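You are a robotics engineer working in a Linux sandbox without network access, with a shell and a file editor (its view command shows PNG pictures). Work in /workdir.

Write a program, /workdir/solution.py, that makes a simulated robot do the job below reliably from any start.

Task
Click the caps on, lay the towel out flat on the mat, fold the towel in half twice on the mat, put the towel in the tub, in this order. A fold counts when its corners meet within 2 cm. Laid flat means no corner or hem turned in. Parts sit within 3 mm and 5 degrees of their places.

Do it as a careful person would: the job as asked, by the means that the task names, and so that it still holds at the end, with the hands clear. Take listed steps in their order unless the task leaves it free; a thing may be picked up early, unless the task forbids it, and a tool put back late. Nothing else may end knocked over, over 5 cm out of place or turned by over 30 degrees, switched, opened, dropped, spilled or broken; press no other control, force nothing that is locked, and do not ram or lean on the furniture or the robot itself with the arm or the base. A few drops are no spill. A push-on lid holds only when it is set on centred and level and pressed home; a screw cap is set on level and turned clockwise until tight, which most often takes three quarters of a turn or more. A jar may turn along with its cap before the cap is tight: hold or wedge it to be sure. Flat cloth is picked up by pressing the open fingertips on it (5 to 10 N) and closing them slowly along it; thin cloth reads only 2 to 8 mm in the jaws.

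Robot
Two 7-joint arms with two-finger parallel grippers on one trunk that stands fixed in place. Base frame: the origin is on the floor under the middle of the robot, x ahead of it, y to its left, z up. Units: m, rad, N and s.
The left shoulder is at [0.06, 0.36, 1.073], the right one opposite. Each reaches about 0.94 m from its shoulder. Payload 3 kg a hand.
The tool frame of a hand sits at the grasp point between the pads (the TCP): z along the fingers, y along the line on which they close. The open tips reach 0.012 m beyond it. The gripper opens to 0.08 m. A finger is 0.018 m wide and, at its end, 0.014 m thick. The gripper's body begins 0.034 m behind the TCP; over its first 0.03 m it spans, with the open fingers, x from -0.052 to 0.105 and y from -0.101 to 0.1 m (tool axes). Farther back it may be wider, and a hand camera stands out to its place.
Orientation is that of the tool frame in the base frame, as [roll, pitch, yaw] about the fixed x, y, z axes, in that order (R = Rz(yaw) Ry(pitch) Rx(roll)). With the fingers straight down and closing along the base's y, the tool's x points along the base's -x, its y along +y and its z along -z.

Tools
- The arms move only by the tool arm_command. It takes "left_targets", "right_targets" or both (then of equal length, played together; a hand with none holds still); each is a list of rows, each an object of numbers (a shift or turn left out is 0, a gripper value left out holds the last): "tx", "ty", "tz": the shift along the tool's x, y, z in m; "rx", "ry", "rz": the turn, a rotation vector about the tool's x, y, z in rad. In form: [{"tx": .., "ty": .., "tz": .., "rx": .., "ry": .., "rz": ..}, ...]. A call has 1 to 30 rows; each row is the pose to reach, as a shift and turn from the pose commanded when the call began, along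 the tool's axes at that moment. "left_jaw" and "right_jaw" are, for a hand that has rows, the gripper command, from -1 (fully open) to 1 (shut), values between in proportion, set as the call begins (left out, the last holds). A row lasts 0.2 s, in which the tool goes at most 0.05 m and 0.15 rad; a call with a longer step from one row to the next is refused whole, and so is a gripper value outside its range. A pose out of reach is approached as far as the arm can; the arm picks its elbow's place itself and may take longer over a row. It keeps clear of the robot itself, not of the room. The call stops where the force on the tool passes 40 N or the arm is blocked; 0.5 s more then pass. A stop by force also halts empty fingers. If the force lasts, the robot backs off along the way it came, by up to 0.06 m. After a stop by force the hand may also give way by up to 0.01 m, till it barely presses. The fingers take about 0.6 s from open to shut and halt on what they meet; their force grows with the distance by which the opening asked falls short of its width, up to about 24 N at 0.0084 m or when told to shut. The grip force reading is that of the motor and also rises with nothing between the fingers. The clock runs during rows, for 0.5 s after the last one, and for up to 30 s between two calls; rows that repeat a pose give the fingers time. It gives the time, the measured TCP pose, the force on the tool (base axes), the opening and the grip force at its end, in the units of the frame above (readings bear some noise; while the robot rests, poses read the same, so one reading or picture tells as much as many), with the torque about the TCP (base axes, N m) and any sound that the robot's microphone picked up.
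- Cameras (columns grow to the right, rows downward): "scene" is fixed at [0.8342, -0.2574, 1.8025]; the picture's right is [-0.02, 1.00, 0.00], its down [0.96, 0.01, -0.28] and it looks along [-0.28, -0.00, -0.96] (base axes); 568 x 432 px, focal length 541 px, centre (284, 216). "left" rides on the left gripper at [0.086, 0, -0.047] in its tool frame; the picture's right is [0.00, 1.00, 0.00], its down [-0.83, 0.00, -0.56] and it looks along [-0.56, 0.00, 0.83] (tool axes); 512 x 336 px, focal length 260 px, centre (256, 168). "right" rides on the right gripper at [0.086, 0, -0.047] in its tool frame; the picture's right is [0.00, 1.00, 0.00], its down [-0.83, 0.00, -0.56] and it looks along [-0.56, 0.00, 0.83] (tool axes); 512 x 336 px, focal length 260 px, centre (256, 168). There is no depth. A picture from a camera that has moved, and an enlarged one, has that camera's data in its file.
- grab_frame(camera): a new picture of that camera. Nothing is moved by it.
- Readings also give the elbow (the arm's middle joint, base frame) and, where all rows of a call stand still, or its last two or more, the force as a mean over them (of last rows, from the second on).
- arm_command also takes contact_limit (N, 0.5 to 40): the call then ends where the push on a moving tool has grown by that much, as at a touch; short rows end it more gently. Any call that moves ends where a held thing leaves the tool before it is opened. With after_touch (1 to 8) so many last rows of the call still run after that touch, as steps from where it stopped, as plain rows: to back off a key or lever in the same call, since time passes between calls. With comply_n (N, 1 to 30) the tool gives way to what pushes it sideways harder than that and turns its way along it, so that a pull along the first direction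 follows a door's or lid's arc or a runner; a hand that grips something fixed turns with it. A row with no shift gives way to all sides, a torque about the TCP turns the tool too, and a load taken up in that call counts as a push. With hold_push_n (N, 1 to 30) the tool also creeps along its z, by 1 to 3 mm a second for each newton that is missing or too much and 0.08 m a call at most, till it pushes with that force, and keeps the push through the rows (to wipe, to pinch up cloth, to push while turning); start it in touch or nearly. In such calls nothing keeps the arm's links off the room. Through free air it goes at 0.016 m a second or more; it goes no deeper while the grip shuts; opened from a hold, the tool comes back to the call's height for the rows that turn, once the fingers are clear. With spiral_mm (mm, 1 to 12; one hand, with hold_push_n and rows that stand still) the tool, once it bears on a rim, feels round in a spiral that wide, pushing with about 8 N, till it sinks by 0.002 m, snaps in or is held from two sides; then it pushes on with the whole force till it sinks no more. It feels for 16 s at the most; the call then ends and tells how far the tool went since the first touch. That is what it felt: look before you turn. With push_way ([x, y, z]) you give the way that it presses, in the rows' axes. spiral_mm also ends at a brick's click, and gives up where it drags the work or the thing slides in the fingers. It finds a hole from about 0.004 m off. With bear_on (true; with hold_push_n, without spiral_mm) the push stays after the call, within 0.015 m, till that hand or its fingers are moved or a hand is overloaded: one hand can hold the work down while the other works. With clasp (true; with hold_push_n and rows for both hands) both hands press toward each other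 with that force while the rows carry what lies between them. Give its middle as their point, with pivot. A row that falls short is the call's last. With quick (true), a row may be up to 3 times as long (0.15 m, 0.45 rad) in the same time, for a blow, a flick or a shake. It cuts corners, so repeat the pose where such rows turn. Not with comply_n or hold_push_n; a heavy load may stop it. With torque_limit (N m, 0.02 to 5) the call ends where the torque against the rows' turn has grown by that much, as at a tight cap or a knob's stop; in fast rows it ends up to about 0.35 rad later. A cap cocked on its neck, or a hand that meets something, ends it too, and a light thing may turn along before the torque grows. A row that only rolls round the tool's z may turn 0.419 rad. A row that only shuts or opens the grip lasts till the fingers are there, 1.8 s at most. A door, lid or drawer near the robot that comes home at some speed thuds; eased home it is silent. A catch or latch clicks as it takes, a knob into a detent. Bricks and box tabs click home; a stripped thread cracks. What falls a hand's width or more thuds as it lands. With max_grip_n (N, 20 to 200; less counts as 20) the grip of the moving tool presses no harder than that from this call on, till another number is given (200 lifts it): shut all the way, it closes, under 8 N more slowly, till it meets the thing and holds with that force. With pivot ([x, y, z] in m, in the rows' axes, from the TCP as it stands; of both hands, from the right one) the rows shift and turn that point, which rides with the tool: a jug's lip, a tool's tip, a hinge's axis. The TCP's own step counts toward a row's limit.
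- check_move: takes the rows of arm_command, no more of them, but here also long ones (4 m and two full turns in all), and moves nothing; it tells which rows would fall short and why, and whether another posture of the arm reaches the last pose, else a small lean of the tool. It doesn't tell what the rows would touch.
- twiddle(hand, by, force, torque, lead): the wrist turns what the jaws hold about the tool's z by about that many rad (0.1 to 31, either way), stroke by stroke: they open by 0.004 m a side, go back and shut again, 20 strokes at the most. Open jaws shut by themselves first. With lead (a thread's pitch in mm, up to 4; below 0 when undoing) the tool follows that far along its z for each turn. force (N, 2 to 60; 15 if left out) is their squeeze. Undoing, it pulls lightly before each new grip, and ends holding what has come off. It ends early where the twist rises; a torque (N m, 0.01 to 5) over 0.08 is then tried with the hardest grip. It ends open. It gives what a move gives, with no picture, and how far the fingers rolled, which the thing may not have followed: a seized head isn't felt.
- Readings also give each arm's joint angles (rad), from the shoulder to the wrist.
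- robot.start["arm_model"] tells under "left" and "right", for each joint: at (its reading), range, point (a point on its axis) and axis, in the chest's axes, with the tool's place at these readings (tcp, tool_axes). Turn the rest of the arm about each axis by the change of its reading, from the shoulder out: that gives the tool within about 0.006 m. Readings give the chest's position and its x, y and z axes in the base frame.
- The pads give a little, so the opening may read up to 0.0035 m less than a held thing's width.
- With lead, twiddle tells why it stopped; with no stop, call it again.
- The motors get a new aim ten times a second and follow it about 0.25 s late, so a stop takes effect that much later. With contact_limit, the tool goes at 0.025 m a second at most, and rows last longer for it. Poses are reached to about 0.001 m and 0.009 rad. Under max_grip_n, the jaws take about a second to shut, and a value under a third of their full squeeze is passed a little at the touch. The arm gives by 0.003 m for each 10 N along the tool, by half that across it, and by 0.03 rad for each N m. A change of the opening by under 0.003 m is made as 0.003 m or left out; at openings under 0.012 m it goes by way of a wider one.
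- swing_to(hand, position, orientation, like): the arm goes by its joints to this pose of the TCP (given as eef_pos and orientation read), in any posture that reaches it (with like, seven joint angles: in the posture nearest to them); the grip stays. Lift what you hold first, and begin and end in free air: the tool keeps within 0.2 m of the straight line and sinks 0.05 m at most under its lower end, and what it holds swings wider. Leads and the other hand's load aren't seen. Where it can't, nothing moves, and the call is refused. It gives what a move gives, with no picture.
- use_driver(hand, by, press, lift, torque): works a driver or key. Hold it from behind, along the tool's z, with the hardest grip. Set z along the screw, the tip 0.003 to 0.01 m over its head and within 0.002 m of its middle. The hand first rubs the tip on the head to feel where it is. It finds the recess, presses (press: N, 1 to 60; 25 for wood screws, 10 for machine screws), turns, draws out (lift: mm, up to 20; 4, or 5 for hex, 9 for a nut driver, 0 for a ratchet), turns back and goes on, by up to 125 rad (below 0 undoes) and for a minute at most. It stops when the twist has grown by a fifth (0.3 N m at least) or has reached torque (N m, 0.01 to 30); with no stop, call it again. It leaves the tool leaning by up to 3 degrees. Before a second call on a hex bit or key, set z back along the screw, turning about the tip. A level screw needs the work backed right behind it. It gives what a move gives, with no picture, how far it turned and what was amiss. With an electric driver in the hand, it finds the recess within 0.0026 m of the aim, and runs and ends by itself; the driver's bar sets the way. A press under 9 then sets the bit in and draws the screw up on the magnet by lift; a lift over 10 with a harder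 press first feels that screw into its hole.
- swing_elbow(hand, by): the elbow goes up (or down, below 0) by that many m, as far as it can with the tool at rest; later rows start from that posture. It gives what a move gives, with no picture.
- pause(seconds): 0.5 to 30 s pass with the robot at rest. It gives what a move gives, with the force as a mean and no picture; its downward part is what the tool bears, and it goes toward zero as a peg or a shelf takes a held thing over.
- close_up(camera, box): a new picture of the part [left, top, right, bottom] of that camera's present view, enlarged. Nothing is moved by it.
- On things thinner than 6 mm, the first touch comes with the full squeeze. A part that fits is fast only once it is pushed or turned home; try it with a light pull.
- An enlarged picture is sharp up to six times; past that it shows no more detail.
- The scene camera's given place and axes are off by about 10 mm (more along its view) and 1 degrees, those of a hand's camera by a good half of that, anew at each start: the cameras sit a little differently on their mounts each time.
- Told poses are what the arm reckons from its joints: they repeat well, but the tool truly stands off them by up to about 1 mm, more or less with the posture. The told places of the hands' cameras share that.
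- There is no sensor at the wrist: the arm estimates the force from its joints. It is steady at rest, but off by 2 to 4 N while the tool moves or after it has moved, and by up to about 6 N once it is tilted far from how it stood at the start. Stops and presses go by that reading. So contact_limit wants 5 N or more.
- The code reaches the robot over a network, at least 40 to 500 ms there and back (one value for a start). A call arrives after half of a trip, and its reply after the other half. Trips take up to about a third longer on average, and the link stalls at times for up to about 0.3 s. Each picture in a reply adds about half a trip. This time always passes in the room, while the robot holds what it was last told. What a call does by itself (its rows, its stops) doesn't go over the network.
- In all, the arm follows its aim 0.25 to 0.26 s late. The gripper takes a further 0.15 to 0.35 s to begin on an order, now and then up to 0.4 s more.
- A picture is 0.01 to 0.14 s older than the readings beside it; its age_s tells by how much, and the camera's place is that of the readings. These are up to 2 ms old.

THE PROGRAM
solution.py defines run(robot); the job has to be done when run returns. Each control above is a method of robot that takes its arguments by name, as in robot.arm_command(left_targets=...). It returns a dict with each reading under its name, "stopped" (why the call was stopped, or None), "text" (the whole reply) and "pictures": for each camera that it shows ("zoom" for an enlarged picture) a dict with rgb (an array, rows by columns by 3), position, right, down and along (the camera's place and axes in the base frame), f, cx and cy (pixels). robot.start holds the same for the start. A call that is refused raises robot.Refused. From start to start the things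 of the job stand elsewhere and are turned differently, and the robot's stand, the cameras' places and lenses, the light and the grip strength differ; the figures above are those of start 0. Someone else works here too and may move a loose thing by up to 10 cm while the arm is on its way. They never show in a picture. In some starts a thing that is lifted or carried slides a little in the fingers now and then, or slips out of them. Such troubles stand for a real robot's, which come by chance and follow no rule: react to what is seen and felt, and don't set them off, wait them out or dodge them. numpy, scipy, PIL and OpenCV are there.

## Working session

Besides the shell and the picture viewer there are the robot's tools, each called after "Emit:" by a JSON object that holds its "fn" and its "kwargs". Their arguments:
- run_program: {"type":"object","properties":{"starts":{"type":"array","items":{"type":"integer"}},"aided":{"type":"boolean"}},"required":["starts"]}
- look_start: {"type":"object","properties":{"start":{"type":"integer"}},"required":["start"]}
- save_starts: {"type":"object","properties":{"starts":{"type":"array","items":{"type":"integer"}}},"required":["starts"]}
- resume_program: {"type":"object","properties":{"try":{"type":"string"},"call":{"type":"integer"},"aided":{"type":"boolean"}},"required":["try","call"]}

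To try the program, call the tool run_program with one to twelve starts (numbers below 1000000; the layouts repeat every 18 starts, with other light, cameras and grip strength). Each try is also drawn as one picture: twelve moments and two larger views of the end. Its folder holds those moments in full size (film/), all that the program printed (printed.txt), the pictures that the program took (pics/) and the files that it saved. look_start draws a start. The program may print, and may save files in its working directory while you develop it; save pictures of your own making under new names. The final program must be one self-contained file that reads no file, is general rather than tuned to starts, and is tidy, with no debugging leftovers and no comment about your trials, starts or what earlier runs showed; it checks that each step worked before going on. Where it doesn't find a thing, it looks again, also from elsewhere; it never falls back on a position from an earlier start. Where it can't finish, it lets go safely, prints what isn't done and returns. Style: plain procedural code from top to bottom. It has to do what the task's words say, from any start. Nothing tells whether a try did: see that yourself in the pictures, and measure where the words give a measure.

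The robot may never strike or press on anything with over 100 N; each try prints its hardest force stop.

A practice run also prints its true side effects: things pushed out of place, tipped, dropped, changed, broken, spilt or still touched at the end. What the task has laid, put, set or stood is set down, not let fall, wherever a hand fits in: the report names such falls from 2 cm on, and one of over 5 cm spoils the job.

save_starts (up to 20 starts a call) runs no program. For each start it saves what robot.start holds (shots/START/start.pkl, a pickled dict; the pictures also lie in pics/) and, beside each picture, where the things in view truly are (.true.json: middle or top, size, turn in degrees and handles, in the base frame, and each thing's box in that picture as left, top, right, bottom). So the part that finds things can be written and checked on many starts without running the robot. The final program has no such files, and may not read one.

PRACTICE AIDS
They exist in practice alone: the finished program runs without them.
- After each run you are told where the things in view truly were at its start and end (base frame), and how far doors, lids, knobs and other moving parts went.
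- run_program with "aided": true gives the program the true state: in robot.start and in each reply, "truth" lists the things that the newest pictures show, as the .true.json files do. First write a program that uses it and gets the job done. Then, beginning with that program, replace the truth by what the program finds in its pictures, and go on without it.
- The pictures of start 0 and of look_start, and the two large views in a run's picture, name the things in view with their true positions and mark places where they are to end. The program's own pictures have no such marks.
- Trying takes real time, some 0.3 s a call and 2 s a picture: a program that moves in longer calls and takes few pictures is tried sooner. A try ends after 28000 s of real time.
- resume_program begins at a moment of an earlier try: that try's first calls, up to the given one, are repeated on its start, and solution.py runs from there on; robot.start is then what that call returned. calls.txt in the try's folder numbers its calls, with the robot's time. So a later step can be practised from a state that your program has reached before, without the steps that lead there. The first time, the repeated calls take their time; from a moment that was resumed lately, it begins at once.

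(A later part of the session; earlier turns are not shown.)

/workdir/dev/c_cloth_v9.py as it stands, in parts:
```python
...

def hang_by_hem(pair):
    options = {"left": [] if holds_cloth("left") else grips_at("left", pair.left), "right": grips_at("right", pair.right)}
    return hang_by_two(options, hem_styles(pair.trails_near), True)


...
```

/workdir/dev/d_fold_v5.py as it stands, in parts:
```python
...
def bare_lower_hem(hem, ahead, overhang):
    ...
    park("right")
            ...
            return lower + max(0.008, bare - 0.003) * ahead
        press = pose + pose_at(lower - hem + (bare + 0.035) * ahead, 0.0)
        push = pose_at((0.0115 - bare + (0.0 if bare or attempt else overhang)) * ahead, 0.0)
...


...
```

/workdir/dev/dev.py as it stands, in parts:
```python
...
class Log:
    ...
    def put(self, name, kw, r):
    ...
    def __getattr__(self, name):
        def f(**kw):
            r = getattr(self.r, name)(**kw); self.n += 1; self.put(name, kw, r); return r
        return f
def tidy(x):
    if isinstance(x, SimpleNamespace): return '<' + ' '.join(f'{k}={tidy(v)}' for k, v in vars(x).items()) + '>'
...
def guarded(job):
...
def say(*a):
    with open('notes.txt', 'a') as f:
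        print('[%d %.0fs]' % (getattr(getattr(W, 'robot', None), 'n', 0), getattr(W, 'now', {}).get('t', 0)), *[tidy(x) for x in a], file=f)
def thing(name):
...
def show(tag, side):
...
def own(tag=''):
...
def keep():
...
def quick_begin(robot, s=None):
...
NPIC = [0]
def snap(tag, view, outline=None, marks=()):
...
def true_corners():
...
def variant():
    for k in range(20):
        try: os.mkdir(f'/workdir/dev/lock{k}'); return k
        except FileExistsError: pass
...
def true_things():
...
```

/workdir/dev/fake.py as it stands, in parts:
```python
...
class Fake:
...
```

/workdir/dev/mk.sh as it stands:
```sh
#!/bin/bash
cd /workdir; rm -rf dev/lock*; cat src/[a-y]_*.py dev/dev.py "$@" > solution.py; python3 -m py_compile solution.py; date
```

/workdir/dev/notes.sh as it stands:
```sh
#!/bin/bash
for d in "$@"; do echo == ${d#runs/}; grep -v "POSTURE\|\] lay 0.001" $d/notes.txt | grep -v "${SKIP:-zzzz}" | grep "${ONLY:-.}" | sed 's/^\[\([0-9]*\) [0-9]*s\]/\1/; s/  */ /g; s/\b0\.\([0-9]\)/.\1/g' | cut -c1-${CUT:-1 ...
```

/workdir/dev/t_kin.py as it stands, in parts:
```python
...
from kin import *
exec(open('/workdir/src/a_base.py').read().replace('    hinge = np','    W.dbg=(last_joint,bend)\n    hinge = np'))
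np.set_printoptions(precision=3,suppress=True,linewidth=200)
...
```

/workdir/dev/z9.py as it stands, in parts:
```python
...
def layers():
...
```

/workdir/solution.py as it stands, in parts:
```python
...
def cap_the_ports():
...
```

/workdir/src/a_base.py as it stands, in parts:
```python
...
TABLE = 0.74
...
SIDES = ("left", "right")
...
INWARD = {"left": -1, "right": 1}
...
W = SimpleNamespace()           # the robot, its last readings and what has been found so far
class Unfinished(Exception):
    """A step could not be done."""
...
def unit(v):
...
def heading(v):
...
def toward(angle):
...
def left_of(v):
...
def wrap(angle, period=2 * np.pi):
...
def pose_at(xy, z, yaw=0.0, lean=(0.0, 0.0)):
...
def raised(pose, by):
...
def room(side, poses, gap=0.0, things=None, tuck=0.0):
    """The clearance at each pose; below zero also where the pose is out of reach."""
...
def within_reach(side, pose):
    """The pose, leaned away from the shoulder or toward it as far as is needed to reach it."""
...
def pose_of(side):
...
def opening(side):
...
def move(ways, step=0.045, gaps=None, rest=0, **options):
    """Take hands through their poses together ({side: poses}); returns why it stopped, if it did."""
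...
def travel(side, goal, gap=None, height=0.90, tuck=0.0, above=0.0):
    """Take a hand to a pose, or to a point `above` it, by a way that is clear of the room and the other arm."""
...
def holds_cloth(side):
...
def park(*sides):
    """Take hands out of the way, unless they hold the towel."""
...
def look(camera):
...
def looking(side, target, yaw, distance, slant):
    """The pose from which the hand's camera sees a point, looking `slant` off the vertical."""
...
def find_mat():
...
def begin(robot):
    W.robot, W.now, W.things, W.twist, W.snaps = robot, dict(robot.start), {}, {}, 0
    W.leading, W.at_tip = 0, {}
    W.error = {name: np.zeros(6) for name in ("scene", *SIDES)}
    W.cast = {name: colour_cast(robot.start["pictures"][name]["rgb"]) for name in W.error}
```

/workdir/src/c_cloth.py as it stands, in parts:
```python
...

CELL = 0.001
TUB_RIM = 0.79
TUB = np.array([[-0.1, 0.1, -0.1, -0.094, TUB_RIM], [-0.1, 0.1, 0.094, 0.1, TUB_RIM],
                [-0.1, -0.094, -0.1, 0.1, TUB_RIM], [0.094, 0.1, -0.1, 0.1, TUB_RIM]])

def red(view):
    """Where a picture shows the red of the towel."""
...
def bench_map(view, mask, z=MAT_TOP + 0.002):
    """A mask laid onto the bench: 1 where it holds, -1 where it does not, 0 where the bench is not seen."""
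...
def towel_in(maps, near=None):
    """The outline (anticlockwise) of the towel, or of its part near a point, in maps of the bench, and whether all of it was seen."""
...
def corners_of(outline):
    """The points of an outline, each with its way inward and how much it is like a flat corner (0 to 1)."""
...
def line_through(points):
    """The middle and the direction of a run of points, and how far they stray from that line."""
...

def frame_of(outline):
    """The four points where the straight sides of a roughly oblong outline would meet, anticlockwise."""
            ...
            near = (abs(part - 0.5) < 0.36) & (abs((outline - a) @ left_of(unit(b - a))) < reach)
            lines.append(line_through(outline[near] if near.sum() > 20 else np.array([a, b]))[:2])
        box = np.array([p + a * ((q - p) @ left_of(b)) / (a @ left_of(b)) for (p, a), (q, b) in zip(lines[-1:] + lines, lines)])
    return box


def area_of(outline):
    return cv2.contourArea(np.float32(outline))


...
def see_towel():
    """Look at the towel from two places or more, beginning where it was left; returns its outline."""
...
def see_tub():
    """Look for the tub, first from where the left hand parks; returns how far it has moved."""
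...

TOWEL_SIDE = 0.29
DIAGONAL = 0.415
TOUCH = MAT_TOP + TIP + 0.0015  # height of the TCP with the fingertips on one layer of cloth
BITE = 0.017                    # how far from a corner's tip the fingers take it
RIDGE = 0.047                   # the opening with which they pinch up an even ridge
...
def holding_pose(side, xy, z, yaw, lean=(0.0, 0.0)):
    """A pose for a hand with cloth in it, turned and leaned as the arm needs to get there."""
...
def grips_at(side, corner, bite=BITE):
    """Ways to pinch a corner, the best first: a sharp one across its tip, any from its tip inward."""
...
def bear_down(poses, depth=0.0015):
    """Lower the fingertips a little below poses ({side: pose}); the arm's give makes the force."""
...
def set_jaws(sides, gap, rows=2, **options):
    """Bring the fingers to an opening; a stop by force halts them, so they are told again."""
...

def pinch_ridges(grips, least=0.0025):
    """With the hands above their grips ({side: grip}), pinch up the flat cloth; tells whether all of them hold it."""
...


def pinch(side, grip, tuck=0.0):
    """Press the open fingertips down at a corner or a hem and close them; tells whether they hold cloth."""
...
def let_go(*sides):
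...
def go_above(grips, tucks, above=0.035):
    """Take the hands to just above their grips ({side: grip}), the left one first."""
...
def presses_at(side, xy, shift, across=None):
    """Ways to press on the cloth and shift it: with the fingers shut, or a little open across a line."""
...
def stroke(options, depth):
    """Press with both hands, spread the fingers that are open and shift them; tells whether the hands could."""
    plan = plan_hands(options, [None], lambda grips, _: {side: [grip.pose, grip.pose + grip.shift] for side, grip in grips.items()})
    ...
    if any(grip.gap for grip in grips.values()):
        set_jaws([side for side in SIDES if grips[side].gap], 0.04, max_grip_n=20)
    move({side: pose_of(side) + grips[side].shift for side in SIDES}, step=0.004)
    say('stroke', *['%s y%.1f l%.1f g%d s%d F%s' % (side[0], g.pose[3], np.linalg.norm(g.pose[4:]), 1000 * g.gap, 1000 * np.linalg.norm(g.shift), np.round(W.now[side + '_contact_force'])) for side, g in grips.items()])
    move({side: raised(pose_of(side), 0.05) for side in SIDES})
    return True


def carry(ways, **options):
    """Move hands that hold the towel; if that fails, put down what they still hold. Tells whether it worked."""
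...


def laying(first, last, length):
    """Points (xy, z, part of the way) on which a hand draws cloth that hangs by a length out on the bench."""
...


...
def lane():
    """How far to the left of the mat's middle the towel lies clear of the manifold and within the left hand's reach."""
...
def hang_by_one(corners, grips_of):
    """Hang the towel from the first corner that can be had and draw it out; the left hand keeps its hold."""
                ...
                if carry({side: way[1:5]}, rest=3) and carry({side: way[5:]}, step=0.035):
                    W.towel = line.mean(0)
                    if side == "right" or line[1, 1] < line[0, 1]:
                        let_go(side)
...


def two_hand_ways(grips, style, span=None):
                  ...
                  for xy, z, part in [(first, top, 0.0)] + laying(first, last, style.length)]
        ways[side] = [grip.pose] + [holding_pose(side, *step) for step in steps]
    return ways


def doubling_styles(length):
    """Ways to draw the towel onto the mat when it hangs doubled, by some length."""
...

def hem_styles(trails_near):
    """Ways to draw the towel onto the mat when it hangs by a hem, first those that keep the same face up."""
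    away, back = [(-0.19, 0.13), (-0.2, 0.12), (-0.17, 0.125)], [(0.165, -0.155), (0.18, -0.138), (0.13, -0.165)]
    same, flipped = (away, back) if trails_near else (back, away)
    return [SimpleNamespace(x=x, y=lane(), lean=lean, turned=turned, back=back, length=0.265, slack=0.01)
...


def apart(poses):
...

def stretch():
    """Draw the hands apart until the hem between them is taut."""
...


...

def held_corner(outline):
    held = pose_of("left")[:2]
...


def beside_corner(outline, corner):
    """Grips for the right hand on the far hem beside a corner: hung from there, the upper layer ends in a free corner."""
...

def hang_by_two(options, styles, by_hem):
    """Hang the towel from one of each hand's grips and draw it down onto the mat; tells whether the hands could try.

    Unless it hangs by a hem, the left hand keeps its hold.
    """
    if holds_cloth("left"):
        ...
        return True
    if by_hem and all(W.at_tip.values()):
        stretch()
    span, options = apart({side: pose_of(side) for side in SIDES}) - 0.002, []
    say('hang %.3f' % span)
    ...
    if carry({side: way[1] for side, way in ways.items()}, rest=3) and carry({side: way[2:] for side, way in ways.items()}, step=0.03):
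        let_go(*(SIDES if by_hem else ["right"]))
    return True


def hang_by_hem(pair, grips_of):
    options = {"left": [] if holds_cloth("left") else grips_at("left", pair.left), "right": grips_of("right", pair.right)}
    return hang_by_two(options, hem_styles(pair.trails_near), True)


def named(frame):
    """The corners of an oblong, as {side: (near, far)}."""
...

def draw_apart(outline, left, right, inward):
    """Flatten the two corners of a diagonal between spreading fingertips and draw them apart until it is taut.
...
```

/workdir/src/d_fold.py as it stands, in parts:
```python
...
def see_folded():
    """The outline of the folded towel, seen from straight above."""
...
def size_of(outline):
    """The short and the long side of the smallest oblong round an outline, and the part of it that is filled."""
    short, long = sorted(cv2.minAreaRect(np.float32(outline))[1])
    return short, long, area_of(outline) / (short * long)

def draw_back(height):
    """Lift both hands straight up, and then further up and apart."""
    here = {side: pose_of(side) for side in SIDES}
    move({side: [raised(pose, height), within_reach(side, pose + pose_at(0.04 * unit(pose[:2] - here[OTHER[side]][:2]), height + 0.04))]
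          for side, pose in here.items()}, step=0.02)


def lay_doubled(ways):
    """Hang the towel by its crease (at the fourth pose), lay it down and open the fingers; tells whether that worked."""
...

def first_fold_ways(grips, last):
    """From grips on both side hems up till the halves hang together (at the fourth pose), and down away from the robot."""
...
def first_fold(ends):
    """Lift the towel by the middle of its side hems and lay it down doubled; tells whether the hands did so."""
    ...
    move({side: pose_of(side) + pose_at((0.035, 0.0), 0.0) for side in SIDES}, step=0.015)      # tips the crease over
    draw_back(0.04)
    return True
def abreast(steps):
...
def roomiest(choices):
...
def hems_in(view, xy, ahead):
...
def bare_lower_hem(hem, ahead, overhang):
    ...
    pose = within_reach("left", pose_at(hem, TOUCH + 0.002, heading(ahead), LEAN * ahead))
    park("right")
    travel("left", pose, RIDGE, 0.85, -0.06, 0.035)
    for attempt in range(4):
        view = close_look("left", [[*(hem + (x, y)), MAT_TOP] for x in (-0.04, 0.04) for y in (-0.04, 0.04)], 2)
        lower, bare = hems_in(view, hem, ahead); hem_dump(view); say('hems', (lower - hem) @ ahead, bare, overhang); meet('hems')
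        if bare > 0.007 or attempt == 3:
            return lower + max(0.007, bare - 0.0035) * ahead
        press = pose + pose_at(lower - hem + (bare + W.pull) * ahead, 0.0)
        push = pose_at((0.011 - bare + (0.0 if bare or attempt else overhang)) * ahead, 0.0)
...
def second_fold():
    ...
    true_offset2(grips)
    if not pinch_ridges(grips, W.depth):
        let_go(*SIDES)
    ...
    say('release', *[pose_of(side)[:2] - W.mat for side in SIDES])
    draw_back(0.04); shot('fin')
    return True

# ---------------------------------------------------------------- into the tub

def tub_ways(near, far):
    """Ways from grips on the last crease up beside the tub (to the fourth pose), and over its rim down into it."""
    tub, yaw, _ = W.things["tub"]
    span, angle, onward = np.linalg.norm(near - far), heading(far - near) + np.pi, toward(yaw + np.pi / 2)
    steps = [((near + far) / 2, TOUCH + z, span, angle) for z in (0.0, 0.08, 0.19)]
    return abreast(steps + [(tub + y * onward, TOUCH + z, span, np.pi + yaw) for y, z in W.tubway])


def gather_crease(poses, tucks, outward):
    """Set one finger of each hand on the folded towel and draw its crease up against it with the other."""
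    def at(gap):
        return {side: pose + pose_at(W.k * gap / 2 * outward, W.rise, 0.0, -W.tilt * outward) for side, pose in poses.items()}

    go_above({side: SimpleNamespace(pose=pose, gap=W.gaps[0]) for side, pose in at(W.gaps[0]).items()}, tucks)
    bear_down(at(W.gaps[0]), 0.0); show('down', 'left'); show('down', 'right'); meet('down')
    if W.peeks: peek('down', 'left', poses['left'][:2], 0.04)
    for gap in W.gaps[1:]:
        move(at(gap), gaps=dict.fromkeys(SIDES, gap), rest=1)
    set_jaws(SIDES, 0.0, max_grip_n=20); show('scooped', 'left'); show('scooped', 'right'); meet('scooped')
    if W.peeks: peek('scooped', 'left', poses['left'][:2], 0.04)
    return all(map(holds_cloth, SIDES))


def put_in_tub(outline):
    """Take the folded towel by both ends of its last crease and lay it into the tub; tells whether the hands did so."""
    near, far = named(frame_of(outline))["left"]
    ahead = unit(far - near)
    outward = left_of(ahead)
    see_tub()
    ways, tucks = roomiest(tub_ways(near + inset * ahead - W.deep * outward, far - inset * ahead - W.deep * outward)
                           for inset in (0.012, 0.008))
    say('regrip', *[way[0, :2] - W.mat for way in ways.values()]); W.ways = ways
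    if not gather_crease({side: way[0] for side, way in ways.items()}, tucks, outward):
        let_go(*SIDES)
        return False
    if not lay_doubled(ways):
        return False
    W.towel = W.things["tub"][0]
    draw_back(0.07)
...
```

```bash
cd /workdir && ONLY="ridge\|FOLD2 MAX\|FOLD1 MAX" CUT=60 bash dev/notes.sh runs/067_start{0,14,4,7} runs/076* runs/066_start{0,1,11,12,13,14} | awk '{printf "%s | ", $0} /^==/{printf "\n"}' | sed 's/ridge //g' | cut -c1-900; grep -n "say(\|show(\|meet(\|snap(\|shot(\|dump(\|peek(\|true_offset\|own(\|W.view\|W.ways" src/*.py | wc -l
```

```text
== 067_start0 | 
29 2.5 r z3.2 F6.1 gap10.9  | 113 2.5 l z3.0 F3.4 gap2.4  | 113 2.5 r z3.3 F4.8 gap2.4  | 133 FOLD1 MAX297 -152,-144,3 -147,-149,2 -149,148,2 -151,148 | 158 2.0 l z5.2 F5.1 gap4.8  | 158 2.0 r z5.1 F6.7 gap7.8  | 177 FOLD2 MAX14 -149,-29,8 -152,-33,3 -152,-29,2 -152,-19,2 | == 067_start14 | 
47 2.5 r z2.9 F4.6 gap2.5  | 132 2.5 l z3.9 F3.4 gap2.5  | 132 2.5 r z2.9 F4.2 gap2.4  | 149 FOLD1 MAX297 -152,-150,3 -149,-148,2 -149,147,2 -154,146 | 174 2.0 l z5.7 F4.9 gap3.7  | 174 2.0 r z5.0 F8.2 gap4.0  | 193 FOLD2 MAX30 -151,-17,5 -151,-19,2 -134,-42,3 -137,-31,2 | == 067_start4 | 
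29 2.5 r z3.1 F14.2 gap2.5  | 137 2.5 l z3.3 F-.3 gap0.0  | 137 2.5 r z3.5 F3.0 gap2.5  | 141 3.5 l z3.0 F6.1 gap2.5  | 158 FOLD1 MAX292 -104,-117,17 -93,-111,2 -79,164,2 -97,175,8 | 189 2.0 l z4.6 F3.2 gap2.3  | 189 2.0 r z5.4 F8.9 gap6.1  | 208 FOLD2 MAX112 -76,-30,10 18,-69,2 -36,-19,2 -85,-26,13 | == 067_start7 | 
92 2.5 r z3.3 F4.2 gap12.0  | 240 2.5 l z3.2 F6.6 gap2.5  | 240 2.5 r z3.1 F5.3 gap2.5  | 257 FOLD1 MAX296 -152,-148,5 -149,-147,2 -151,148,2 -150,148 | 276 2.0 l z5.3 F4.1 gap3.9  | 276 2.0 r z5.1 F4.8 gap2.1  | 295 FOLD2 MAX38 -161,-17,6 -163,-16,2 -137,-45,2 -144,-27,4 | == 076_start0 | 
13 2.5 l z2.9 F5.3 gap2.4  | 13 2.5 r z2.9 F5.0 gap2.4  | 33 FOLD1 MAX299 -152,-145,3 -149,-149,2 -150,150,2 -152,149, | 58 2.0 l z4.8 F0.8 gap3.7  | 58 2.0 r z4.9 F8.1 gap2.0  | 77 FOLD2 MAX13 -150,-29,6 -155,-33,2 -146,-29,2 -148,-21,2 | == 066_start0 | 
29 2.5 r z2.8 F6.9 gap2.4  | 119 2.5 l z3.7 F5.4 gap2.4  | 119 2.5 r z2.8 F5.1 gap2.4  | 139 FOLD1 MAX291 -150,-148,4 -149,-149,2 -136,137,2 -149,142 | 158 2.5 l z5.9 F6.6 gap6.5  | 158 2.5 r z4.8 F6.7 gap2.0  | 182 FOLD2 MAX17 -151,-66,7 -149,-72,3 -143,-68,3 -151,-55,2 | 200 2.5 l z7.3 F4.0 gap4.8  | == 066_start1 | 
29 2.5 r z3.0 F9.2 gap2.5  | 115 2.5 l z3.7 F0.2 gap2.5  | 115 2.5 r z3.3 F1.8 gap2.3  | 135 FOLD1 MAX299 -151,-151,3 -149,-150,2 -147,148,2 -153,145 | 154 2.5 l z5.2 F7.8 gap3.8  | 154 2.5 r z5.1 F7.1 gap2.2  | 172 FOLD2 MAX17 -143,-69,5 -143,-72,3 -140,-68,2 -143,-55,2 | 190 2.5 l z5.9 F4.8 gap4.0  | == 066_start11 | 
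29 2.5 r z3.5 F8.9 gap10.0  | 114 2.5 r z2.9 F11.2 gap3.2  | 199 2.5 l z3.7 F4.9 gap2.8  | 199 2.5 r z3.0 F8.2 gap3.0  | 219 FOLD1 MAX307 -147,156,8 -148,142,4 -131,-151,2 -160,-137 | == 066_start12 | 
29 2.5 r z2.8 F6.1 gap2.5  | 122 2.5 l z3.4 F4.4 gap2.5  | 122 2.5 r z3.4 F7.0 gap11.9  | 145 FOLD1 MAX305 -110,-137,2 -149,-131,2 -148,166,2 -152,148 | 194 2.5 r z3.5 F8.6 gap1.4  | == 066_start13 | 
29 2.5 r z2.7 F5.3 gap2.4  | 203 2.5 l z3.7 F0.7 gap2.4  | 203 2.5 r z2.7 F4.8 gap2.4  | 220 FOLD1 MAX298 -153,-146,8 -150,-145,6 -148,152,2 -151,147 | 239 2.5 l z5.3 F8.0 gap3.5  | 239 2.5 r z3.4 F4.2 gap2.8  | 257 FOLD2 MAX41 -155,-68,10 -154,-73,9 -153,-69,7 -157,-32,2 | 275 2.5 l z6.2 F4.8 gap9.8  | == 066_start14 | 
47 2.5 r z3.3 F5.7 gap3.2  | 133 2.5 l z3.8 F5.0 gap2.5  | 133 2.5 r z2.9 F6.4 gap2.5  | 150 FOLD1 MAX297 -151,-149,3 -149,-149,2 -150,148,2 -153,146 | 169 2.5 l z5.5 F8.9 gap5.3  | 169 2.5 r z4.6 F7.9 gap3.2  | 190 FOLD2 MAX17 -153,-64,8 -148,-71,3 -149,-68,2 -151,-54,3 | 208 2.5 l z6.8 F8.3 gap2.5  | 
60
```

```bash
cd /workdir && cp src/c_cloth.py dev/c_cloth_v11.py && cp src/d_fold.py dev/d_fold_v7.py && python3 - <<'EOF'
import re
p='src/c_cloth.py'; s=open(p).read()
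def rep(a,b,cnt=1):
    global s
    assert s.count(a)==cnt, (s.count(a), a)
    s=s.replace(a,b)

rep('''def frame_of(outline):''','''def crossing(first, second):
    """The point where two lines meet."""
    (p, a, _), (q, b, _) = first, second
    return p + a * ((q - p) @ left_of(b)) / (a @ left_of(b) + 1e-9)


def frame_of(outline):''')
rep('''            lines.append(line_through(outline[near] if near.sum() > 20 else np.array([a, b]))[:2])
        box = np.array([p + a * ((q - p) @ left_of(b)) / (a @ left_of(b)) for (p, a), (q, b) in zip(lines[-1:] + lines, lines)])
''','''            lines.append(line_through(outline[near] if near.sum() > 20 else np.array([a, b])))
        box = np.array([crossing(lines[i - 1], lines[i]) for i in range(4)])
''')
rep('''def area_of(outline):
    return cv2.contourArea(np.float32(outline))
''','''def cover_of(outline):
    """The area within an outline, as a part of that of the flat towel."""
    return cv2.contourArea(np.float32(outline)) / TOWEL_SIDE ** 2
''')
rep('''TOWEL_SIDE = 0.29
DIAGONAL = 0.415
''','')
rep('''CELL = 0.001
''','''CELL = 0.001
TOWEL_SIDE = 0.29
DIAGONAL = 0.415
''')

a=s.index('def pinch_ridges'); b=s.index('def pinch(side')
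s=s[:a]+'''def pinch_ridges(grips, depth=0.0025, doubled=None):
    """With the hands above their grips ({side: grip}), pinch up the flat cloth; tells whether all of them hold it.

    The hand named by `doubled` has to get two layers.
    """
    move({side: raised(grip.pose, 0.02) for side, grip in grips.items()}, gaps=dict.fromkeys(grips, RIDGE), rest=2)
    for deeper in (0.0, 0.001, 0.002):
        bear_down({side: grip.pose for side, grip in grips.items()}, depth + deeper)
        set_jaws(grips, 0.0, max_grip_n=20)
        for side in grips: show('ridge %.1f' % (1000 * (depth + deeper)), side)
        grips = {side: grip for side, grip in grips.items()
                 if not holds_cloth(side) or (side == doubled and opening(side) < 0.0028)}
        if not grips:
            return True
        set_jaws(grips, RIDGE, 3)
    move({side: raised(grip.pose, 0.04) for side, grip in grips.items()})
    return False


'''+s[b:]

rep('''    park("right")
    for side in SIDES:
        travel(side, grips[side].pose, grips[side].gap, 0.85, tucks[side], above)
''','''    if "left" in grips:
        park("right")
    for side, grip in grips.items():
        travel(side, grip.pose, grip.gap, 0.85, tucks[side], above)
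''')
rep('''    """Press with both hands, spread the fingers that are open and shift them; tells whether the hands could."""''',
    '''    """Press with hands ({side: ways to press}), spread the open fingers and shift them; tells whether they could."""''')
rep('''        set_jaws([side for side in SIDES if grips[side].gap], 0.04, max_grip_n=20)
    move({side: pose_of(side) + grips[side].shift for side in SIDES}, step=0.004)
''','''        set_jaws([side for side in grips if grips[side].gap], 0.04, max_grip_n=20)
    move({side: pose_of(side) + grip.shift for side, grip in grips.items()}, step=0.004)
''')
rep('''    move({side: raised(pose_of(side), 0.05) for side in SIDES})
    return True
''','''    move({side: raised(pose_of(side), 0.05) for side in grips})
    return True
''')

a=s.index('def carry('); b=s.index('def laying(')
s=s[:a]+'''def put_down(sides):
    """Lower what hands hold onto the mat and let go of it."""
    places = {side: W.mat + [-0.05, 0.03 - 0.11 * INWARD[side]] for side in sides}
    high = {side: raised(pose_of(side), max(0.86 - pose_of(side)[2], 0.0)) for side in sides}
    move({side: [pose, *(within_reach(side, pose_at(places[side], z, pose[3])) for z in (pose[2], 0.79))]
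          for side, pose in high.items()})
    move({side: raised(pose_of(side), -0.032) for side in sides}, step=0.005, contact_limit=6)
    let_go(*sides)


def carry(ways, **options):
    """Move hands that hold the towel; if that fails, put down what they still hold. Tells whether it worked."""
    if not move(ways, **options) and all(map(holds_cloth, ways)):
        return True
    say('CARRY FAILED', W.now['stopped'])
    put_down(list(ways))
    W.towel = W.mat
    return False


'''+s[b:]

rep('''                    W.towel = line.mean(0)
''','''                    W.towel, W.head = line.mean(0), line[1]
''')
rep('''        ways[side] = [grip.pose] + [holding_pose(side, *step) for step in steps]
    return ways
''','''        if style.turned and last[0] > first[0]:       # a step back rolls the hem out from under the towel
            xy, z, yaw, lean = steps[-1]
            steps += [(xy - [back, 0.0], z, yaw, lean) for back in W.backs]
        ways[side] = [grip.pose] + [holding_pose(side, *step) for step in steps]
    return ways
''')

a=s.index('def stretch('); b=s.index('def held_corner(')
s=s[:a]+'''def stretch(length):
    """Draw the hands apart until the cloth between them, of about that length, is taut."""
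    for limit in (5, 6, 7):
        here = {side: pose_of(side) for side in SIDES}
        if apart(here) < length - 0.027:
            more = (length - apart(here)) * unit(here["left"][:2] - here["right"][:2])
            move({side: here[side] - pose_at(INWARD[side] * more / 2, 0.0) for side in SIDES}, step=0.004, contact_limit=limit)


def hem_pairs(outline, corners, rather_far=False):
    """The best pairs of corners (for the left and the right hand) at the ends of a hem."""
    pairs = []
    for a, b in itertools.product([held_corner(outline)] if holds_cloth("left") else corners, corners):
        span, angle = np.linalg.norm(a.xy - b.xy), abs(wrap(heading(a.xy - b.xy) - np.pi / 2))
        off = (outline - b.xy) @ left_of(unit(a.xy - b.xy))
        bulge, blunt = min(off.max(), -off.min()), max(a.angle, 1.7) + max(b.angle, 1.7) - 3.4
        if 0.2 + 0.04 * holds_cloth("left") < span < 0.315 and bulge < 0.03 and blunt < 0.9 and angle < 2.0:
            far = off.mean() > 0
            merit = a.square + b.square - 30 * max(abs(span - 0.288) - 0.012, 0.0) - 30 * bulge - blunt - 0.25 * angle
            pairs.append(SimpleNamespace(left=a, right=b, far=far, merit=merit + 0.8 * (far == rather_far and angle < 0.8)))
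    return sorted(pairs, key=lambda pair: -pair.merit)[:3]


'''+s[b:]

rep('''def hang_by_two(options, styles, by_hem):
    """Hang the towel from one of each hand's grips and draw it down onto the mat; tells whether the hands could try.

    Unless it hangs by a hem, the left hand keeps its hold.
    """''','''def hang_by_two(options, styles, length=None):
    """Hang the towel from one of each hand's grips and draw it down onto the mat; tells whether the hands could try.

    Between two corners it is first stretched to their `length`. If it comes to lie doubled, the left hand keeps its hold.
    """''')
rep('''    if by_hem and all(W.at_tip.values()):
        stretch()
''','''    if length and all(W.at_tip.values()):
        stretch(length)
''')
rep('''        let_go(*(SIDES if by_hem else ["right"]))''','''        let_go(*(SIDES if style.back else ["right"]))''')
rep('''def hang_by_hem(pair, grips_of):
    options = {"left": [] if holds_cloth("left") else grips_at("left", pair.left), "right": grips_of("right", pair.right)}
    return hang_by_two(options, hem_styles(pair.trails_near), True)
''','''def hang_by_hem(pair):
    options = {"left": [] if holds_cloth("left") else grips_at("left", pair.left), "right": grips_at("right", pair.right)}
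    return hang_by_two(options, hem_styles(pair.far), 0.3)
''')
rep('''def hem_styles(trails_near):
    """Ways to draw the towel onto the mat when it hangs by a hem, first those that keep the same face up."""''','''def hem_styles(far):
    """Ways to draw the towel onto the mat when it hangs by its far or near hem, first those that keep the same face up."""''')
rep('if trails_near else','if far else')

a=s.index('def draw_apart(')
s=s[:a]+'''def draw_apart(outline, left, right, inward, spare):
    """Flatten the two corners of a diagonal between spreading fingertips and draw them apart until it is taut.

    A corner whose tip might turn under is drawn inward by its entry in `inward`, and the other one the further out.
    Otherwise the diagonal is brought toward the mat's middle, by its slack and by `spare` more.
    """
    line, options = unit(left - right), {}
    slack = max(DIAGONAL - np.linalg.norm(left - right), 0.0) / 2 + 0.002
    centring = np.clip((W.mat + [-0.01, lane()] - (left + right) / 2) @ line, -slack - spare, slack + spare)
    if max(inward):
        centring = (slack + max(inward)) * (1 if inward[1] > inward[0] else -1)
    for side, corner, out in (("left", left, line), ("right", right, -line)):
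        tip, shift = outline[np.argmin(np.linalg.norm(outline - corner - 0.03 * out, axis=1))], centring * line + slack * out
        options[side] = presses_at(side, tip - 0.036 * out, shift, line) + presses_at(side, tip - 0.05 * out, shift)
    return stroke(options, 0.0015)


def missing_tip(outline, corner):
    """How far an outline stays short of a corner of its frame; if it comes close, of where its hems would meet."""
    distances = np.linalg.norm(outline - corner, axis=1)
    if distances.min() > 0.012:
        return distances.min()
    hems = (line_through(outline[(distances.argmin() + way * np.arange(12, 45)) % len(outline)]) for way in (1, -1))
    return np.linalg.norm(outline - crossing(*hems), axis=1).min()


def flatness(outline):
    """An outline's frame and cover, and how far its sides, corners and hems are from those of the flat towel."""
    ends = named(frame_of(outline))
    frame = np.stack([ends[side] for side in SIDES])
    sides = np.concatenate([np.linalg.norm(np.diff(frame, axis=axis), axis=-1).ravel() for axis in (0, 1)])
    ring = np.float32(frame.reshape(4, 2)[[0, 1, 3, 2]])
    say('SEEN %.3f' % cover_of(outline), (sides * 1000).round(), np.round([1000 * missing_tip(outline, c) for c in frame.reshape(4, 2)]), 'bow %.1f' % (1000 * max(abs(cv2.pointPolygonTest(ring, point, True)) for point in outline[::4].tolist())), 'off %d' % (1000 * abs(frame - W.mat).max()))
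    return SimpleNamespace(frame=frame, cover=cover_of(outline), off=abs(frame - W.mat).max(),
                           sides=abs(sides - TOWEL_SIDE - 0.003).max(),
                           tips=np.array([[missing_tip(outline, corner) for corner in row] for row in frame]),
                           hems=max(abs(cv2.pointPolygonTest(ring, point, True)) for point in outline[::4].tolist()))


def smooth_out(outline):
    """Draw the diagonals of a spread towel taut in turn while that helps; returns its outline and whether it lies flat."""
    flaws, k = [], None
    while True:
        seen = flatness(outline)
        if seen.cover < 0.87 or seen.sides > 0.045 or seen.tips.max() > 0.02 or seen.off > 0.22:
            return outline, False
        snap('flat', W.view, outline, seen.frame.reshape(-1, 2))
        flaws.append(max((1.02 - seen.cover) / 0.03, seen.sides / 0.011, seen.tips.max() / 0.008, seen.hems / 0.01,
                         (seen.off - 0.174) / 0.01))
        if len(flaws) > 2 and flaws[-1] < 1:
            return outline, True
        if len(flaws) > 7 or (len(flaws) > 3 and flaws[-1] > min(flaws[:-2]) - 0.1):
            return outline, False
        inward = np.where(seen.tips > 0.008, seen.tips + 0.006, 0.0)
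        if len(flaws) < 3:
            inward[:, W.leading] = np.maximum(inward[:, W.leading], 0.007)
        lefts, rights = seen.frame
        k = int(np.argmin(np.linalg.norm(lefts - rights[::-1], axis=1))) if k is None else 1 - k
        if not draw_apart(outline, lefts[k], rights[1 - k], (inward[0, k], inward[1, 1 - k]), 0.018 * (seen.off > 0.178)):
            return outline, False
        outline = see_towel()


def next_hang(outline, last):
    """With one corner of the towel in the left hand, take the next step toward a hem; returns its name, or None."""
    corners, held = corners_of(outline), pose_of("left")[:2]
    pairs, tail = hem_pairs(outline, corners), max(corners, key=lambda corner: np.linalg.norm(corner.xy - held))
    say('tail', np.linalg.norm(tail.xy - held), tail.square, cover_of(outline), len(pairs))
    if last == "tips":      # two corners lie on each other: the upper one is pushed back
        apexes = ({"right": presses_at("right", pair.right.xy + 0.025 * pair.right.inward, 0.065 * pair.right.inward)}
                  for pair in pairs)
        snap('apex', W.view, outline)
        return "bared" if any(stroke(options, -0.0005) for options in apexes) else None
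    if any(hang_by_hem(pair) for pair in pairs if last != "one" or (pair.right.square > 0.3 and cover_of(outline) > 0.55)):
        return "hem"
    if last != "one" or np.linalg.norm(tail.xy - held) < 0.335:
        return None
    if tail.square > 0.1 and hang_by_two({"right": beside_corner(outline, tail)}, doubling_styles(0.2)):
        return "aslant"
    return "tips" if hang_by_two({"right": grips_at("right", tail)}, doubling_styles(0.235), 0.41) else None


def spread_towel(last):
    """Lay the towel out flat on the mat; returns its corners.

    Hung by one corner and drawn out, it ends in the opposite one. Hung from there too and laid down doubled, it shows
    a third corner, and so it can be hung by a hem. `last` names the way in which it was last hung.
    """
    strays = holds = hems = widest = 0
    while W.now["t"] < W.deadline:
        outline = see_towel()
        if holds_cloth("left"):
            step, holds = next_hang(outline, last) if holds < 5 else None, holds + 1
            if step is None:
                snap('letgo', W.view, outline)
                let_go("left")
            last, strays = step or last, strays + (step is None)
            say('did', step)
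            continue
        outline, flat = smooth_out(outline)
        if flat:
            own('FLAT')
            return named(frame_of(outline))
        corners, cover = corners_of(outline), cover_of(outline)
        holds, hems, widest = 0, hems + (1 if cover > widest + 0.03 else 2), max(widest, cover)
        pairs = hem_pairs(outline, corners, last == "hem" and cover < 0.88 and not W.leading)
        if cover > 0.55 and hems < 7 and any(map(hang_by_hem, pairs)):
            last = "hem"
        else:
            start = W.head if last == "one" else W.towel
            corners.sort(key=lambda corner: 0.2 * abs(corner.angle - 1.57) - np.sqrt(corner.square)
                         - 4 * np.linalg.norm(corner.xy - start))
            hang_by_one(corners, top_grips if strays % 3 == 2 else grips_at)
            last, hems, widest = "one", 0, 0
        say('did', last)
    raise Unfinished("the towel could not be laid out flat")


def shake_out():
    """Undo folds: hang the towel from its uppermost layer, near the corner where the hems lie."""
    outline = see_towel()
    if cover_of(outline) < 0.62:
        hang_by_one(sorted(corners_of(outline), key=lambda corner: corner.xy.sum()), top_grips)
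    if holds_cloth("left"):
        let_go("left")
'''
open(p,'w').write(s)

p='src/d_fold.py'; s=open(p).read()
rep('area_of(outline) / (short * long)','cover_of(outline) * TOWEL_SIDE ** 2 / (short * long)')
a=s.index('def lay_doubled'); b=s.index('def first_fold_ways')
s=s[:a]+'''def lay_doubled(ways, gap=0.03):
    """Hang the towel by its crease (at the fourth pose), lay it down and open the fingers; tells whether that worked."""
    if not carry({side: way[1:4] for side, way in ways.items()}, step=0.025, rest=2):
        return False
    meet('hung')
    if not carry({side: way[4:] for side, way in ways.items()}, step=0.02):
        return False
    meet('laid')
    set_jaws(SIDES, gap, max_grip_n=200)
    return True


'''+s[b:]
rep('''    """Lift both hands straight up, and then further up and apart."""''','''    """Lift both hands straight up, and then further up and apart, and open them."""''')
rep('''          for side, pose in here.items()}, step=0.02)
''','''          for side, pose in here.items()}, step=0.02)
    set_jaws(SIDES, 0.05, 1)
''')
rep('''lower, bare = hems_in(view, hem, ahead); hem_dump(view); say('hems', (lower - hem) @ ahead, bare, overhang); meet('hems')''',
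'''lower, bare = hems_in(view, hem, ahead)
        hem_dump(view); say('hems', (lower - hem) @ ahead, bare, overhang); meet('hems')''')
rep('(bare + W.pull)','(bare + 0.035)')
rep('pinch_ridges(grips, W.depth)','pinch_ridges(grips, 0.002, "left")')
rep('''    draw_back(0.04); shot('fin')''','''    draw_back(0.04)''')
a=s.index('# ---------------------------------------------------------------- into the tub')
s=s[:a]+'''# ---------------------------------------------------------------- into the tub

# How the hands bring the hanging towel over the tub's rim: how far beyond the tub's middle, and how high.
TUB_WAY = ((-0.06, 0.19), (-0.06, 0.16), (-0.085, 0.15), (-0.085, 0.14), (-0.03, 0.105), (0.01, 0.06), (0.04, 0.02),
           (0.058, 0.012))


def tub_ways(near, far):
    """Ways from grips on the last crease up above the tub (to the fourth pose), and over its rim down into it."""
    tub, yaw, _ = W.things["tub"]
    span, angle, onward = np.linalg.norm(near - far), heading(far - near) + np.pi, toward(yaw + np.pi / 2)
    steps = [((near + far) / 2, TOUCH + z, span, angle) for z in (0.0, 0.08, 0.19)]
    return abreast(steps + [(tub + y * onward, TOUCH + z, span, np.pi + yaw) for y, z in TUB_WAY])


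def gather_crease(poses, tucks, outward):
    """Set one finger of each hand on the folded towel and draw its crease up against it with the other."""
    steps = [(gap, {side: pose + pose_at(0.375 * gap * outward, 0.001, 0.0, -0.1 * outward) for side, pose in poses.items()})
             for gap in (0.038, 0.026, 0.014)]
    widest, first = steps[0]
    go_above({side: SimpleNamespace(pose=pose, gap=widest) for side, pose in first.items()}, tucks)
    bear_down(first, 0.0)
    for gap, step in steps[1:]:
        move(step, gaps=dict.fromkeys(SIDES, gap), rest=1)
    set_jaws(SIDES, 0.0, max_grip_n=20)
    show('scooped', 'left'); show('scooped', 'right'); meet('scooped')
    return all(map(holds_cloth, SIDES))


def put_in_tub(outline):
    """Take the folded towel by both ends of its last crease and lay it into the tub; tells whether the hands did so."""
    near, far = named(frame_of(outline))["left"]
    ahead = unit(far - near)
    outward = left_of(ahead)
    near, far = near - 0.024 * outward, far - 0.024 * outward
    see_tub()
    ways, tucks = roomiest(tub_ways(near + inset * ahead, far - inset * ahead) for inset in (0.012, 0.008))
    if not gather_crease({side: way[0] for side, way in ways.items()}, tucks, outward):
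        let_go(*SIDES)
        return False
    if not lay_doubled(ways, 0.02):
        return False
    W.towel = W.things["tub"][0]
    draw_back(0.07)
    return True


def lies_in_tub():
    """Look into the tub from straight above; tells whether the towel lies in it, still folded."""
    park("right")
    see_tub()
    tub, yaw, _ = W.things["tub"]
    poses = np.array([looking("left", tub, turn, 0.34, 0.0) for turn in (-np.pi, -np.pi / 2, 0.0)])
    travel("left", poses[np.argmax(room("left", poses, 0.08) > 0.02)], 0.08)
    view = look("left")
    W.view = view
    outline, _ = towel_in([bench_map(view, red(view), TABLE + 0.007)])
    if outline is None:
        return False
    short, long, filled = size_of(outline)
    snap('tub', view, outline); say('TUB', short, long, filled, abs((outline - tub) @ np.array([toward(yaw), toward(yaw + np.pi / 2)]).T).max()); meet('TUB'); dump('TUB', outline)
    inside = abs((outline - tub) @ np.array([toward(yaw), toward(yaw + np.pi / 2)]).T).max() < 0.103
    return inside and short > 0.125 and long < 0.168 and filled > 0.88


# ---------------------------------------------------------------- the job

PATIENCE = 1500                 # seconds for the towel
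ONE_ROUND = 300                 # and for one more round of spreading and folding it


def fold_and_stow(ends):
    """Fold the flat towel twice and put it in the tub; tells whether all of that turned out well."""
    W.done = 2
    if not (first_fold(ends) and second_fold()):
        return False
    outline = see_folded()
    short, long, filled = size_of(outline)
    snap('packet', W.view, outline); say('PACKET', short, long, filled); meet('FOLD2'); dump('FOLD2', outline); keep()
    spare = 0.01 * (W.now["t"] > W.deadline - ONE_ROUND)
    if not (short > 0.135 - spare and long < 0.156 + spare and filled > 0.925 - 4 * spare):
        return False
    W.done = 3
    return put_in_tub(outline) and lies_in_tub()


def do_the_towel():
    """Spread the towel, fold it and put it away; where that turns out badly, shake it out and begin again."""
    see_tub()
    W.towel = W.head = W.mat + [0.12, 0.33]
    last = None
    while not fold_and_stow(spread_towel(last)):
        say('FAILED')
        if W.now["t"] > W.deadline - ONE_ROUND / 2:
            raise Unfinished("the towel did not come to lie neatly")
        W.done, last = 1, "one"
        shake_out()


def clear_hands():
    """Put down what the hands still hold and take them out of the way."""
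    full = [side for side in SIDES if 0.0011 < opening(side) < 0.023]
    if W.mat is not None:
        if full:
            put_down(full)
        park("right", "left")


def run(robot):
    steps = ("click the caps on", "lay the towel out flat", "fold it twice", "put it in the tub")
    begin(robot)
    try:
        find_mat()
        cap_the_ports()
        W.done, W.deadline = 1, W.now["t"] + PATIENCE
        do_the_towel()
        W.done = len(steps)
    except (Unfinished, robot.Refused) as trouble:
        print(f"Stopped: {trouble}.")
    try:
        clear_hands()
    except robot.Refused as refusal:
        print(f"The hands could not be taken away: {refusal}.")
    print("The job is done." if W.done == len(steps) else f"Not done: {', '.join(steps[W.done:])}.")
'''
open(p,'w').write(s)

p='src/a_base.py'; s=open(p).read()
rep('''    W.leading, W.at_tip = 0, {}
''','''    W.mat, W.done, W.leading, W.at_tip = None, 0, 0, {}
''')
open(p,'w').write(s)
EOF
cat > dev/w4.py <<'EOF'
def job():
    do_the_towel(); say('DONE'); clear_hands(); meet('END')
def params(v):
    W.v = v; W.deadline = 620; W.backs = [(0.028,), (0.028, 0.0), (0.028,), ()][v % 4]
def run(robot):
    v = variant()
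    quick_begin(robot); true_things(); params(v)
    say('v', v, W.backs)
    guarded(job)
EOF
cat > dev/zm.py <<'EOF'
def meet(tag):
    if not thing('towel'): return say(tag, 'unseen')
    C = true_corners()
    say(tag, 'MAX%d' % max(1000 * np.linalg.norm(a - b) for a, b in itertools.combinations(C, 2)), ' '.join('%d,%d,%d' % tuple(c) for c in np.round((C - [*W.mat, TABLE]) * 1000)))
def hem_dump(v):
    NPIC[0] += 1; cv2.imwrite('s%02d_hem.jpg' % NPIC[0], v.rgb[..., ::-1]); pickle.dump(v, open('hem%d.pkl' % NPIC[0], 'wb'))
def dump(tag, outline):
    pickle.dump((outline, true_corners() if thing('towel') else None, W.view), open('%s%d.pkl' % (tag, NPIC[0]), 'wb'))
def shot(tag, cams=('left', 'right')):
    NPIC[0] += 1
    cv2.imwrite('s%02d_%s.jpg' % (NPIC[0], tag), np.hstack([look(c).rgb[..., ::-1] for c in cams]))
def true_offset(side, grip):
    if not thing('towel'): return
    C = true_corners()[:, :2]; C = C[np.argsort(C[:, 1] * INWARD[side])[:2]]; C = C[np.argsort(C[:, 0])]
    say('offset', side[0], '%.1f' % (1000 * (grip.pose[:2] - C.mean(0)) @ unit(C[1] - C[0])), 'len %.1f' % (1000 * np.linalg.norm(C[1] - C[0])))
def true_offset2(grips):
    if not thing('towel'): return
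    C = true_corners()[:, :2]; C = C[np.argsort(C[:, 1])]; a, b = C[:2].mean(0), C[2:].mean(0)
    say('offset2', *['%.1f' % (1000 * (g.pose[:2] - (a + b) / 2) @ unit(b - a)) for g in grips.values()])
EOF
cat > dev/dry.py <<'EOF'
import os, sys, shutil, time
sys.path.insert(0, '/workdir/dev'); from fake import *
shutil.rmtree('/tmp/dry', ignore_errors=True); os.makedirs('/tmp/dry'); os.chdir('/tmp/dry')
exec(open('/workdir/solution.py').read())
s = int(sys.argv[1]); R = Fake(globals(), s); quick_begin(R, s); true_things(); params(int(sys.argv[2])); W.towel = W.head = W.mat.copy(); W.deadline = 1e9
t0 = time.time()
see_tub()
R.poly = box(-0.16, 0.133, -0.147, 0.147); ends = spread_towel(None)
old = lay_doubled; N = [0]
def lay_doubled(ways, *a):
    ok = old(ways, *a); N[0] += 1; c = (ways['left'][-1][:2] + ways['right'][-1][:2]) / 2 - W.mat
    R.poly = (box(-0.12, 0.03, -0.147, 0.147) if N[0] == 1 else box(-0.075, 0.075, -0.14, 0.005)) + c; return ok
print(fold_and_stow(ends)); shake_out()
R.poly = box(-0.16, 0.11, -0.147, 0.147); o = see_towel()
for far in (False, True):
    pairs = hem_pairs(o, corners_of(o), far); print([(p.far, round(p.merit, 2)) for p in pairs]); hang_by_hem(pairs[0])
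R.poly = np.array([[-0.14, -0.05], [0.0, -0.02], [0.12, 0.27], [-0.11, 0.1]]); o = see_towel(); hang_by_one([max(corners_of(o), key=lambda c: c.xy.sum())], grips_at)
print(next_hang(see_towel(), 'one'))
R.poly = np.array([[-0.07, 0.08], [0.14, -0.12], [0.14, 0.28]]); print(next_hang(see_towel(), 'tips')); print(next_hang(see_towel(), 'bared'))
put_down(['left']); clear_hands()
print(open('notes.txt').read(), time.time() - t0)
EOF
grep -n "area_of" src/*.py dev/dev.py; bash dev/mk.sh dev/zm.py dev/w4.py && python3 dev/dry.py 0 1 2>&1 | cut -c1-170 | tail -70; rm -rf dev/lock*
```

```text
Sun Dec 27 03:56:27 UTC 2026
True
[(np.False_, np.float64(2.6)), (np.True_, np.float64(1.74)), (np.False_, np.float64(1.09))]
[(np.True_, np.float64(2.54)), (np.False_, np.float64(1.8)), (np.False_, np.float64(1.09))]
tips
bared
hem
[2 3s] tub [-0.1    0.325] 0.001868 ()
[11 16s] SEEN 1.008 [292. 291. 291. 290.] [1. 0. 1. 0.] bow 1.5 off 159
[20 31s] stroke l y-0.8 l0.0 g16 s7 F[0. 0. 0.] r y-0.8 l0.0 g16 s14 F[0. 0. 0.]
[30 45s] SEEN 1.008 [292. 292. 291. 290.] [0. 0. 0. 0.] bow 1.3 off 159
[39 60s] stroke l y-2.8 l0.8 g16 s13 F[0. 0. 0.] r y0.8 l0.0 g16 s7 F[0. 0. 0.]
[49 74s] SEEN 1.009 [292. 291. 291. 291.] [1. 0. 0. 0.] bow 1.2 off 159
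[49 74s] true FLAT None
[49 74s] fold plan (2,2) (([-1.571  0.     0.1  ],[ 1.572 -0.     0.   ]),0,[-0.02  0.  ])
[55 85s] chord l (292.5,-0.25)
[56 86s] chord r (293,0.5)
[60 90s] ridge 2.5 l z2.0 F0.0 gap3.5 
[60 90s] ridge 2.5 r z2.0 F0.0 gap3.5 
[61 93s] hung unseen
[62 97s] laid unseen
[78 118s] STRIP 0.15 0.292 0.9855
[78 118s] FOLD1 unseen
[82 125s] hems -0.0015 0.03825 0.001978
[82 125s] hems unseen
[82 125s] room 2 0.006236
[91 138s] ridge 2.0 l z2.5 F0.0 gap3.5 
[91 138s] ridge 2.0 r z2.5 F0.0 gap3.5 
[92 141s] hung unseen
[93 144s] laid unseen
[94 145s] release [-0.135  0.1  ] [-0.025  0.1  ]
[108 164s] PACKET 0.145 0.15 0.9765
[108 164s] FOLD2 unseen
[109 165s] tub [-0.1    0.325] 0.001868 ()
[109 165s] NO ROOM -0.002624
[119 180s] scooped l z5.5 F0.0 gap3.5 
[119 180s] scooped r z5.5 F0.0 gap3.5 
[119 180s] scooped unseen
[120 184s] hung unseen
[121 188s] laid unseen
[129 199s] tub [-0.1    0.325] 0.001868 ()
[132 203s] TUB 0.143 0.148 0.9855 0.08138
[132 203s] TUB unseen
[145 220s] pinch R [0. 1.] 0 lean0.0 l z2.0 F0.0 gap3.5 
[162 251s] pair (10,10) ((-0.7859,0.7863),0,<x=(0.165,-0.155) y=0.0006731 lean=0 turned=T back=1 length=0.265 slack=0.01>)
[170 263s] pinch X [-1.  2.] 0 lean0.0 l z2.0 F0.0 gap3.5 
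[178 272s] pinch X [-1. -2.] 0 lean0.0 r z2.0 F0.0 gap3.5 
[181 277s] hang 0.298
[185 286s] pair (1,10) ((-2.732,-0.7926),0,<x=(-0.19,0.13) y=0.0006731 lean=0 turned=T back=1 length=0.265 slack=0.01>)
[195 300s] pinch X [2. 0.] 0 lean0.6 l z2.0 F0.0 gap3.5 
[203 309s] pinch X [ 1. -1.] 0 lean0.0 r z2.0 F0.0 gap3.5 
[206 315s] hang 0.298
[230 354s] pinch X [4. 2.] 0 lean0.0 l z2.0 F0.0 gap3.5 
[236 367s] tail 0.4102 0.01244 0.387 1
[236 367s] pair (20,1) ((0.8079,-2.196),0,<x=(-0.12,0.11) y=0.07 lean=0 turned=F back=0 length=0.235 slack=0>)
[244 379s] pinch X [-1. -0.] 0 lean0.0 r z2.0 F0.0 gap3.5 
[246 382s] hang 0.392
[254 394s] tail 0.384 5.238e-06 0.4831 1
[259 404s] stroke r y0.0 l0.0 g0 s65 F[0. 0. 0.]
[264 410s] tail 0.384 1.683e-06 0.4814 1
[264 410s] pair (1,10) ((-1.571,0.01364),0,<x=(0.165,-0.155) y=0.0006731 lean=0 turned=T back=1 length=0.265 slack=0.01>)
[272 421s] pinch X [ 0. -1.] 0 lean0.0 r z2.0 F0.0 gap3.5 
[275 428s] hang 0.298
 19.668251752853394
```

```bash
cd /workdir && python3 - <<'EOF'
s=open('dev/dev.py').read()
s=s.replace("""self.put(name, kw, r); return r""","""self.put(name, kw, r)
            if r.get('t', 0) > getattr(W, 'cap', 1e9): raise Unfinished('cap')
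            return r""")
open('dev/dev.py','w').write(s)
s=open('dev/w4.py').read()
s=s.replace("W.deadline = 620;","W.deadline = 1e9; W.cap = 660;")
open('dev/w4.py','w').write(s)
EOF
bash dev/mk.sh dev/zm.py dev/w4.py; ls cache
```

```text
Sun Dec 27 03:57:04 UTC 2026
0.pkl
1.pkl
10.pkl
11.pkl
12.pkl
13.pkl
15.pkl
17.pkl
2.pkl
3.pkl
4.pkl
5.pkl
6.pkl
7.pkl
8.pkl
9.pkl
```

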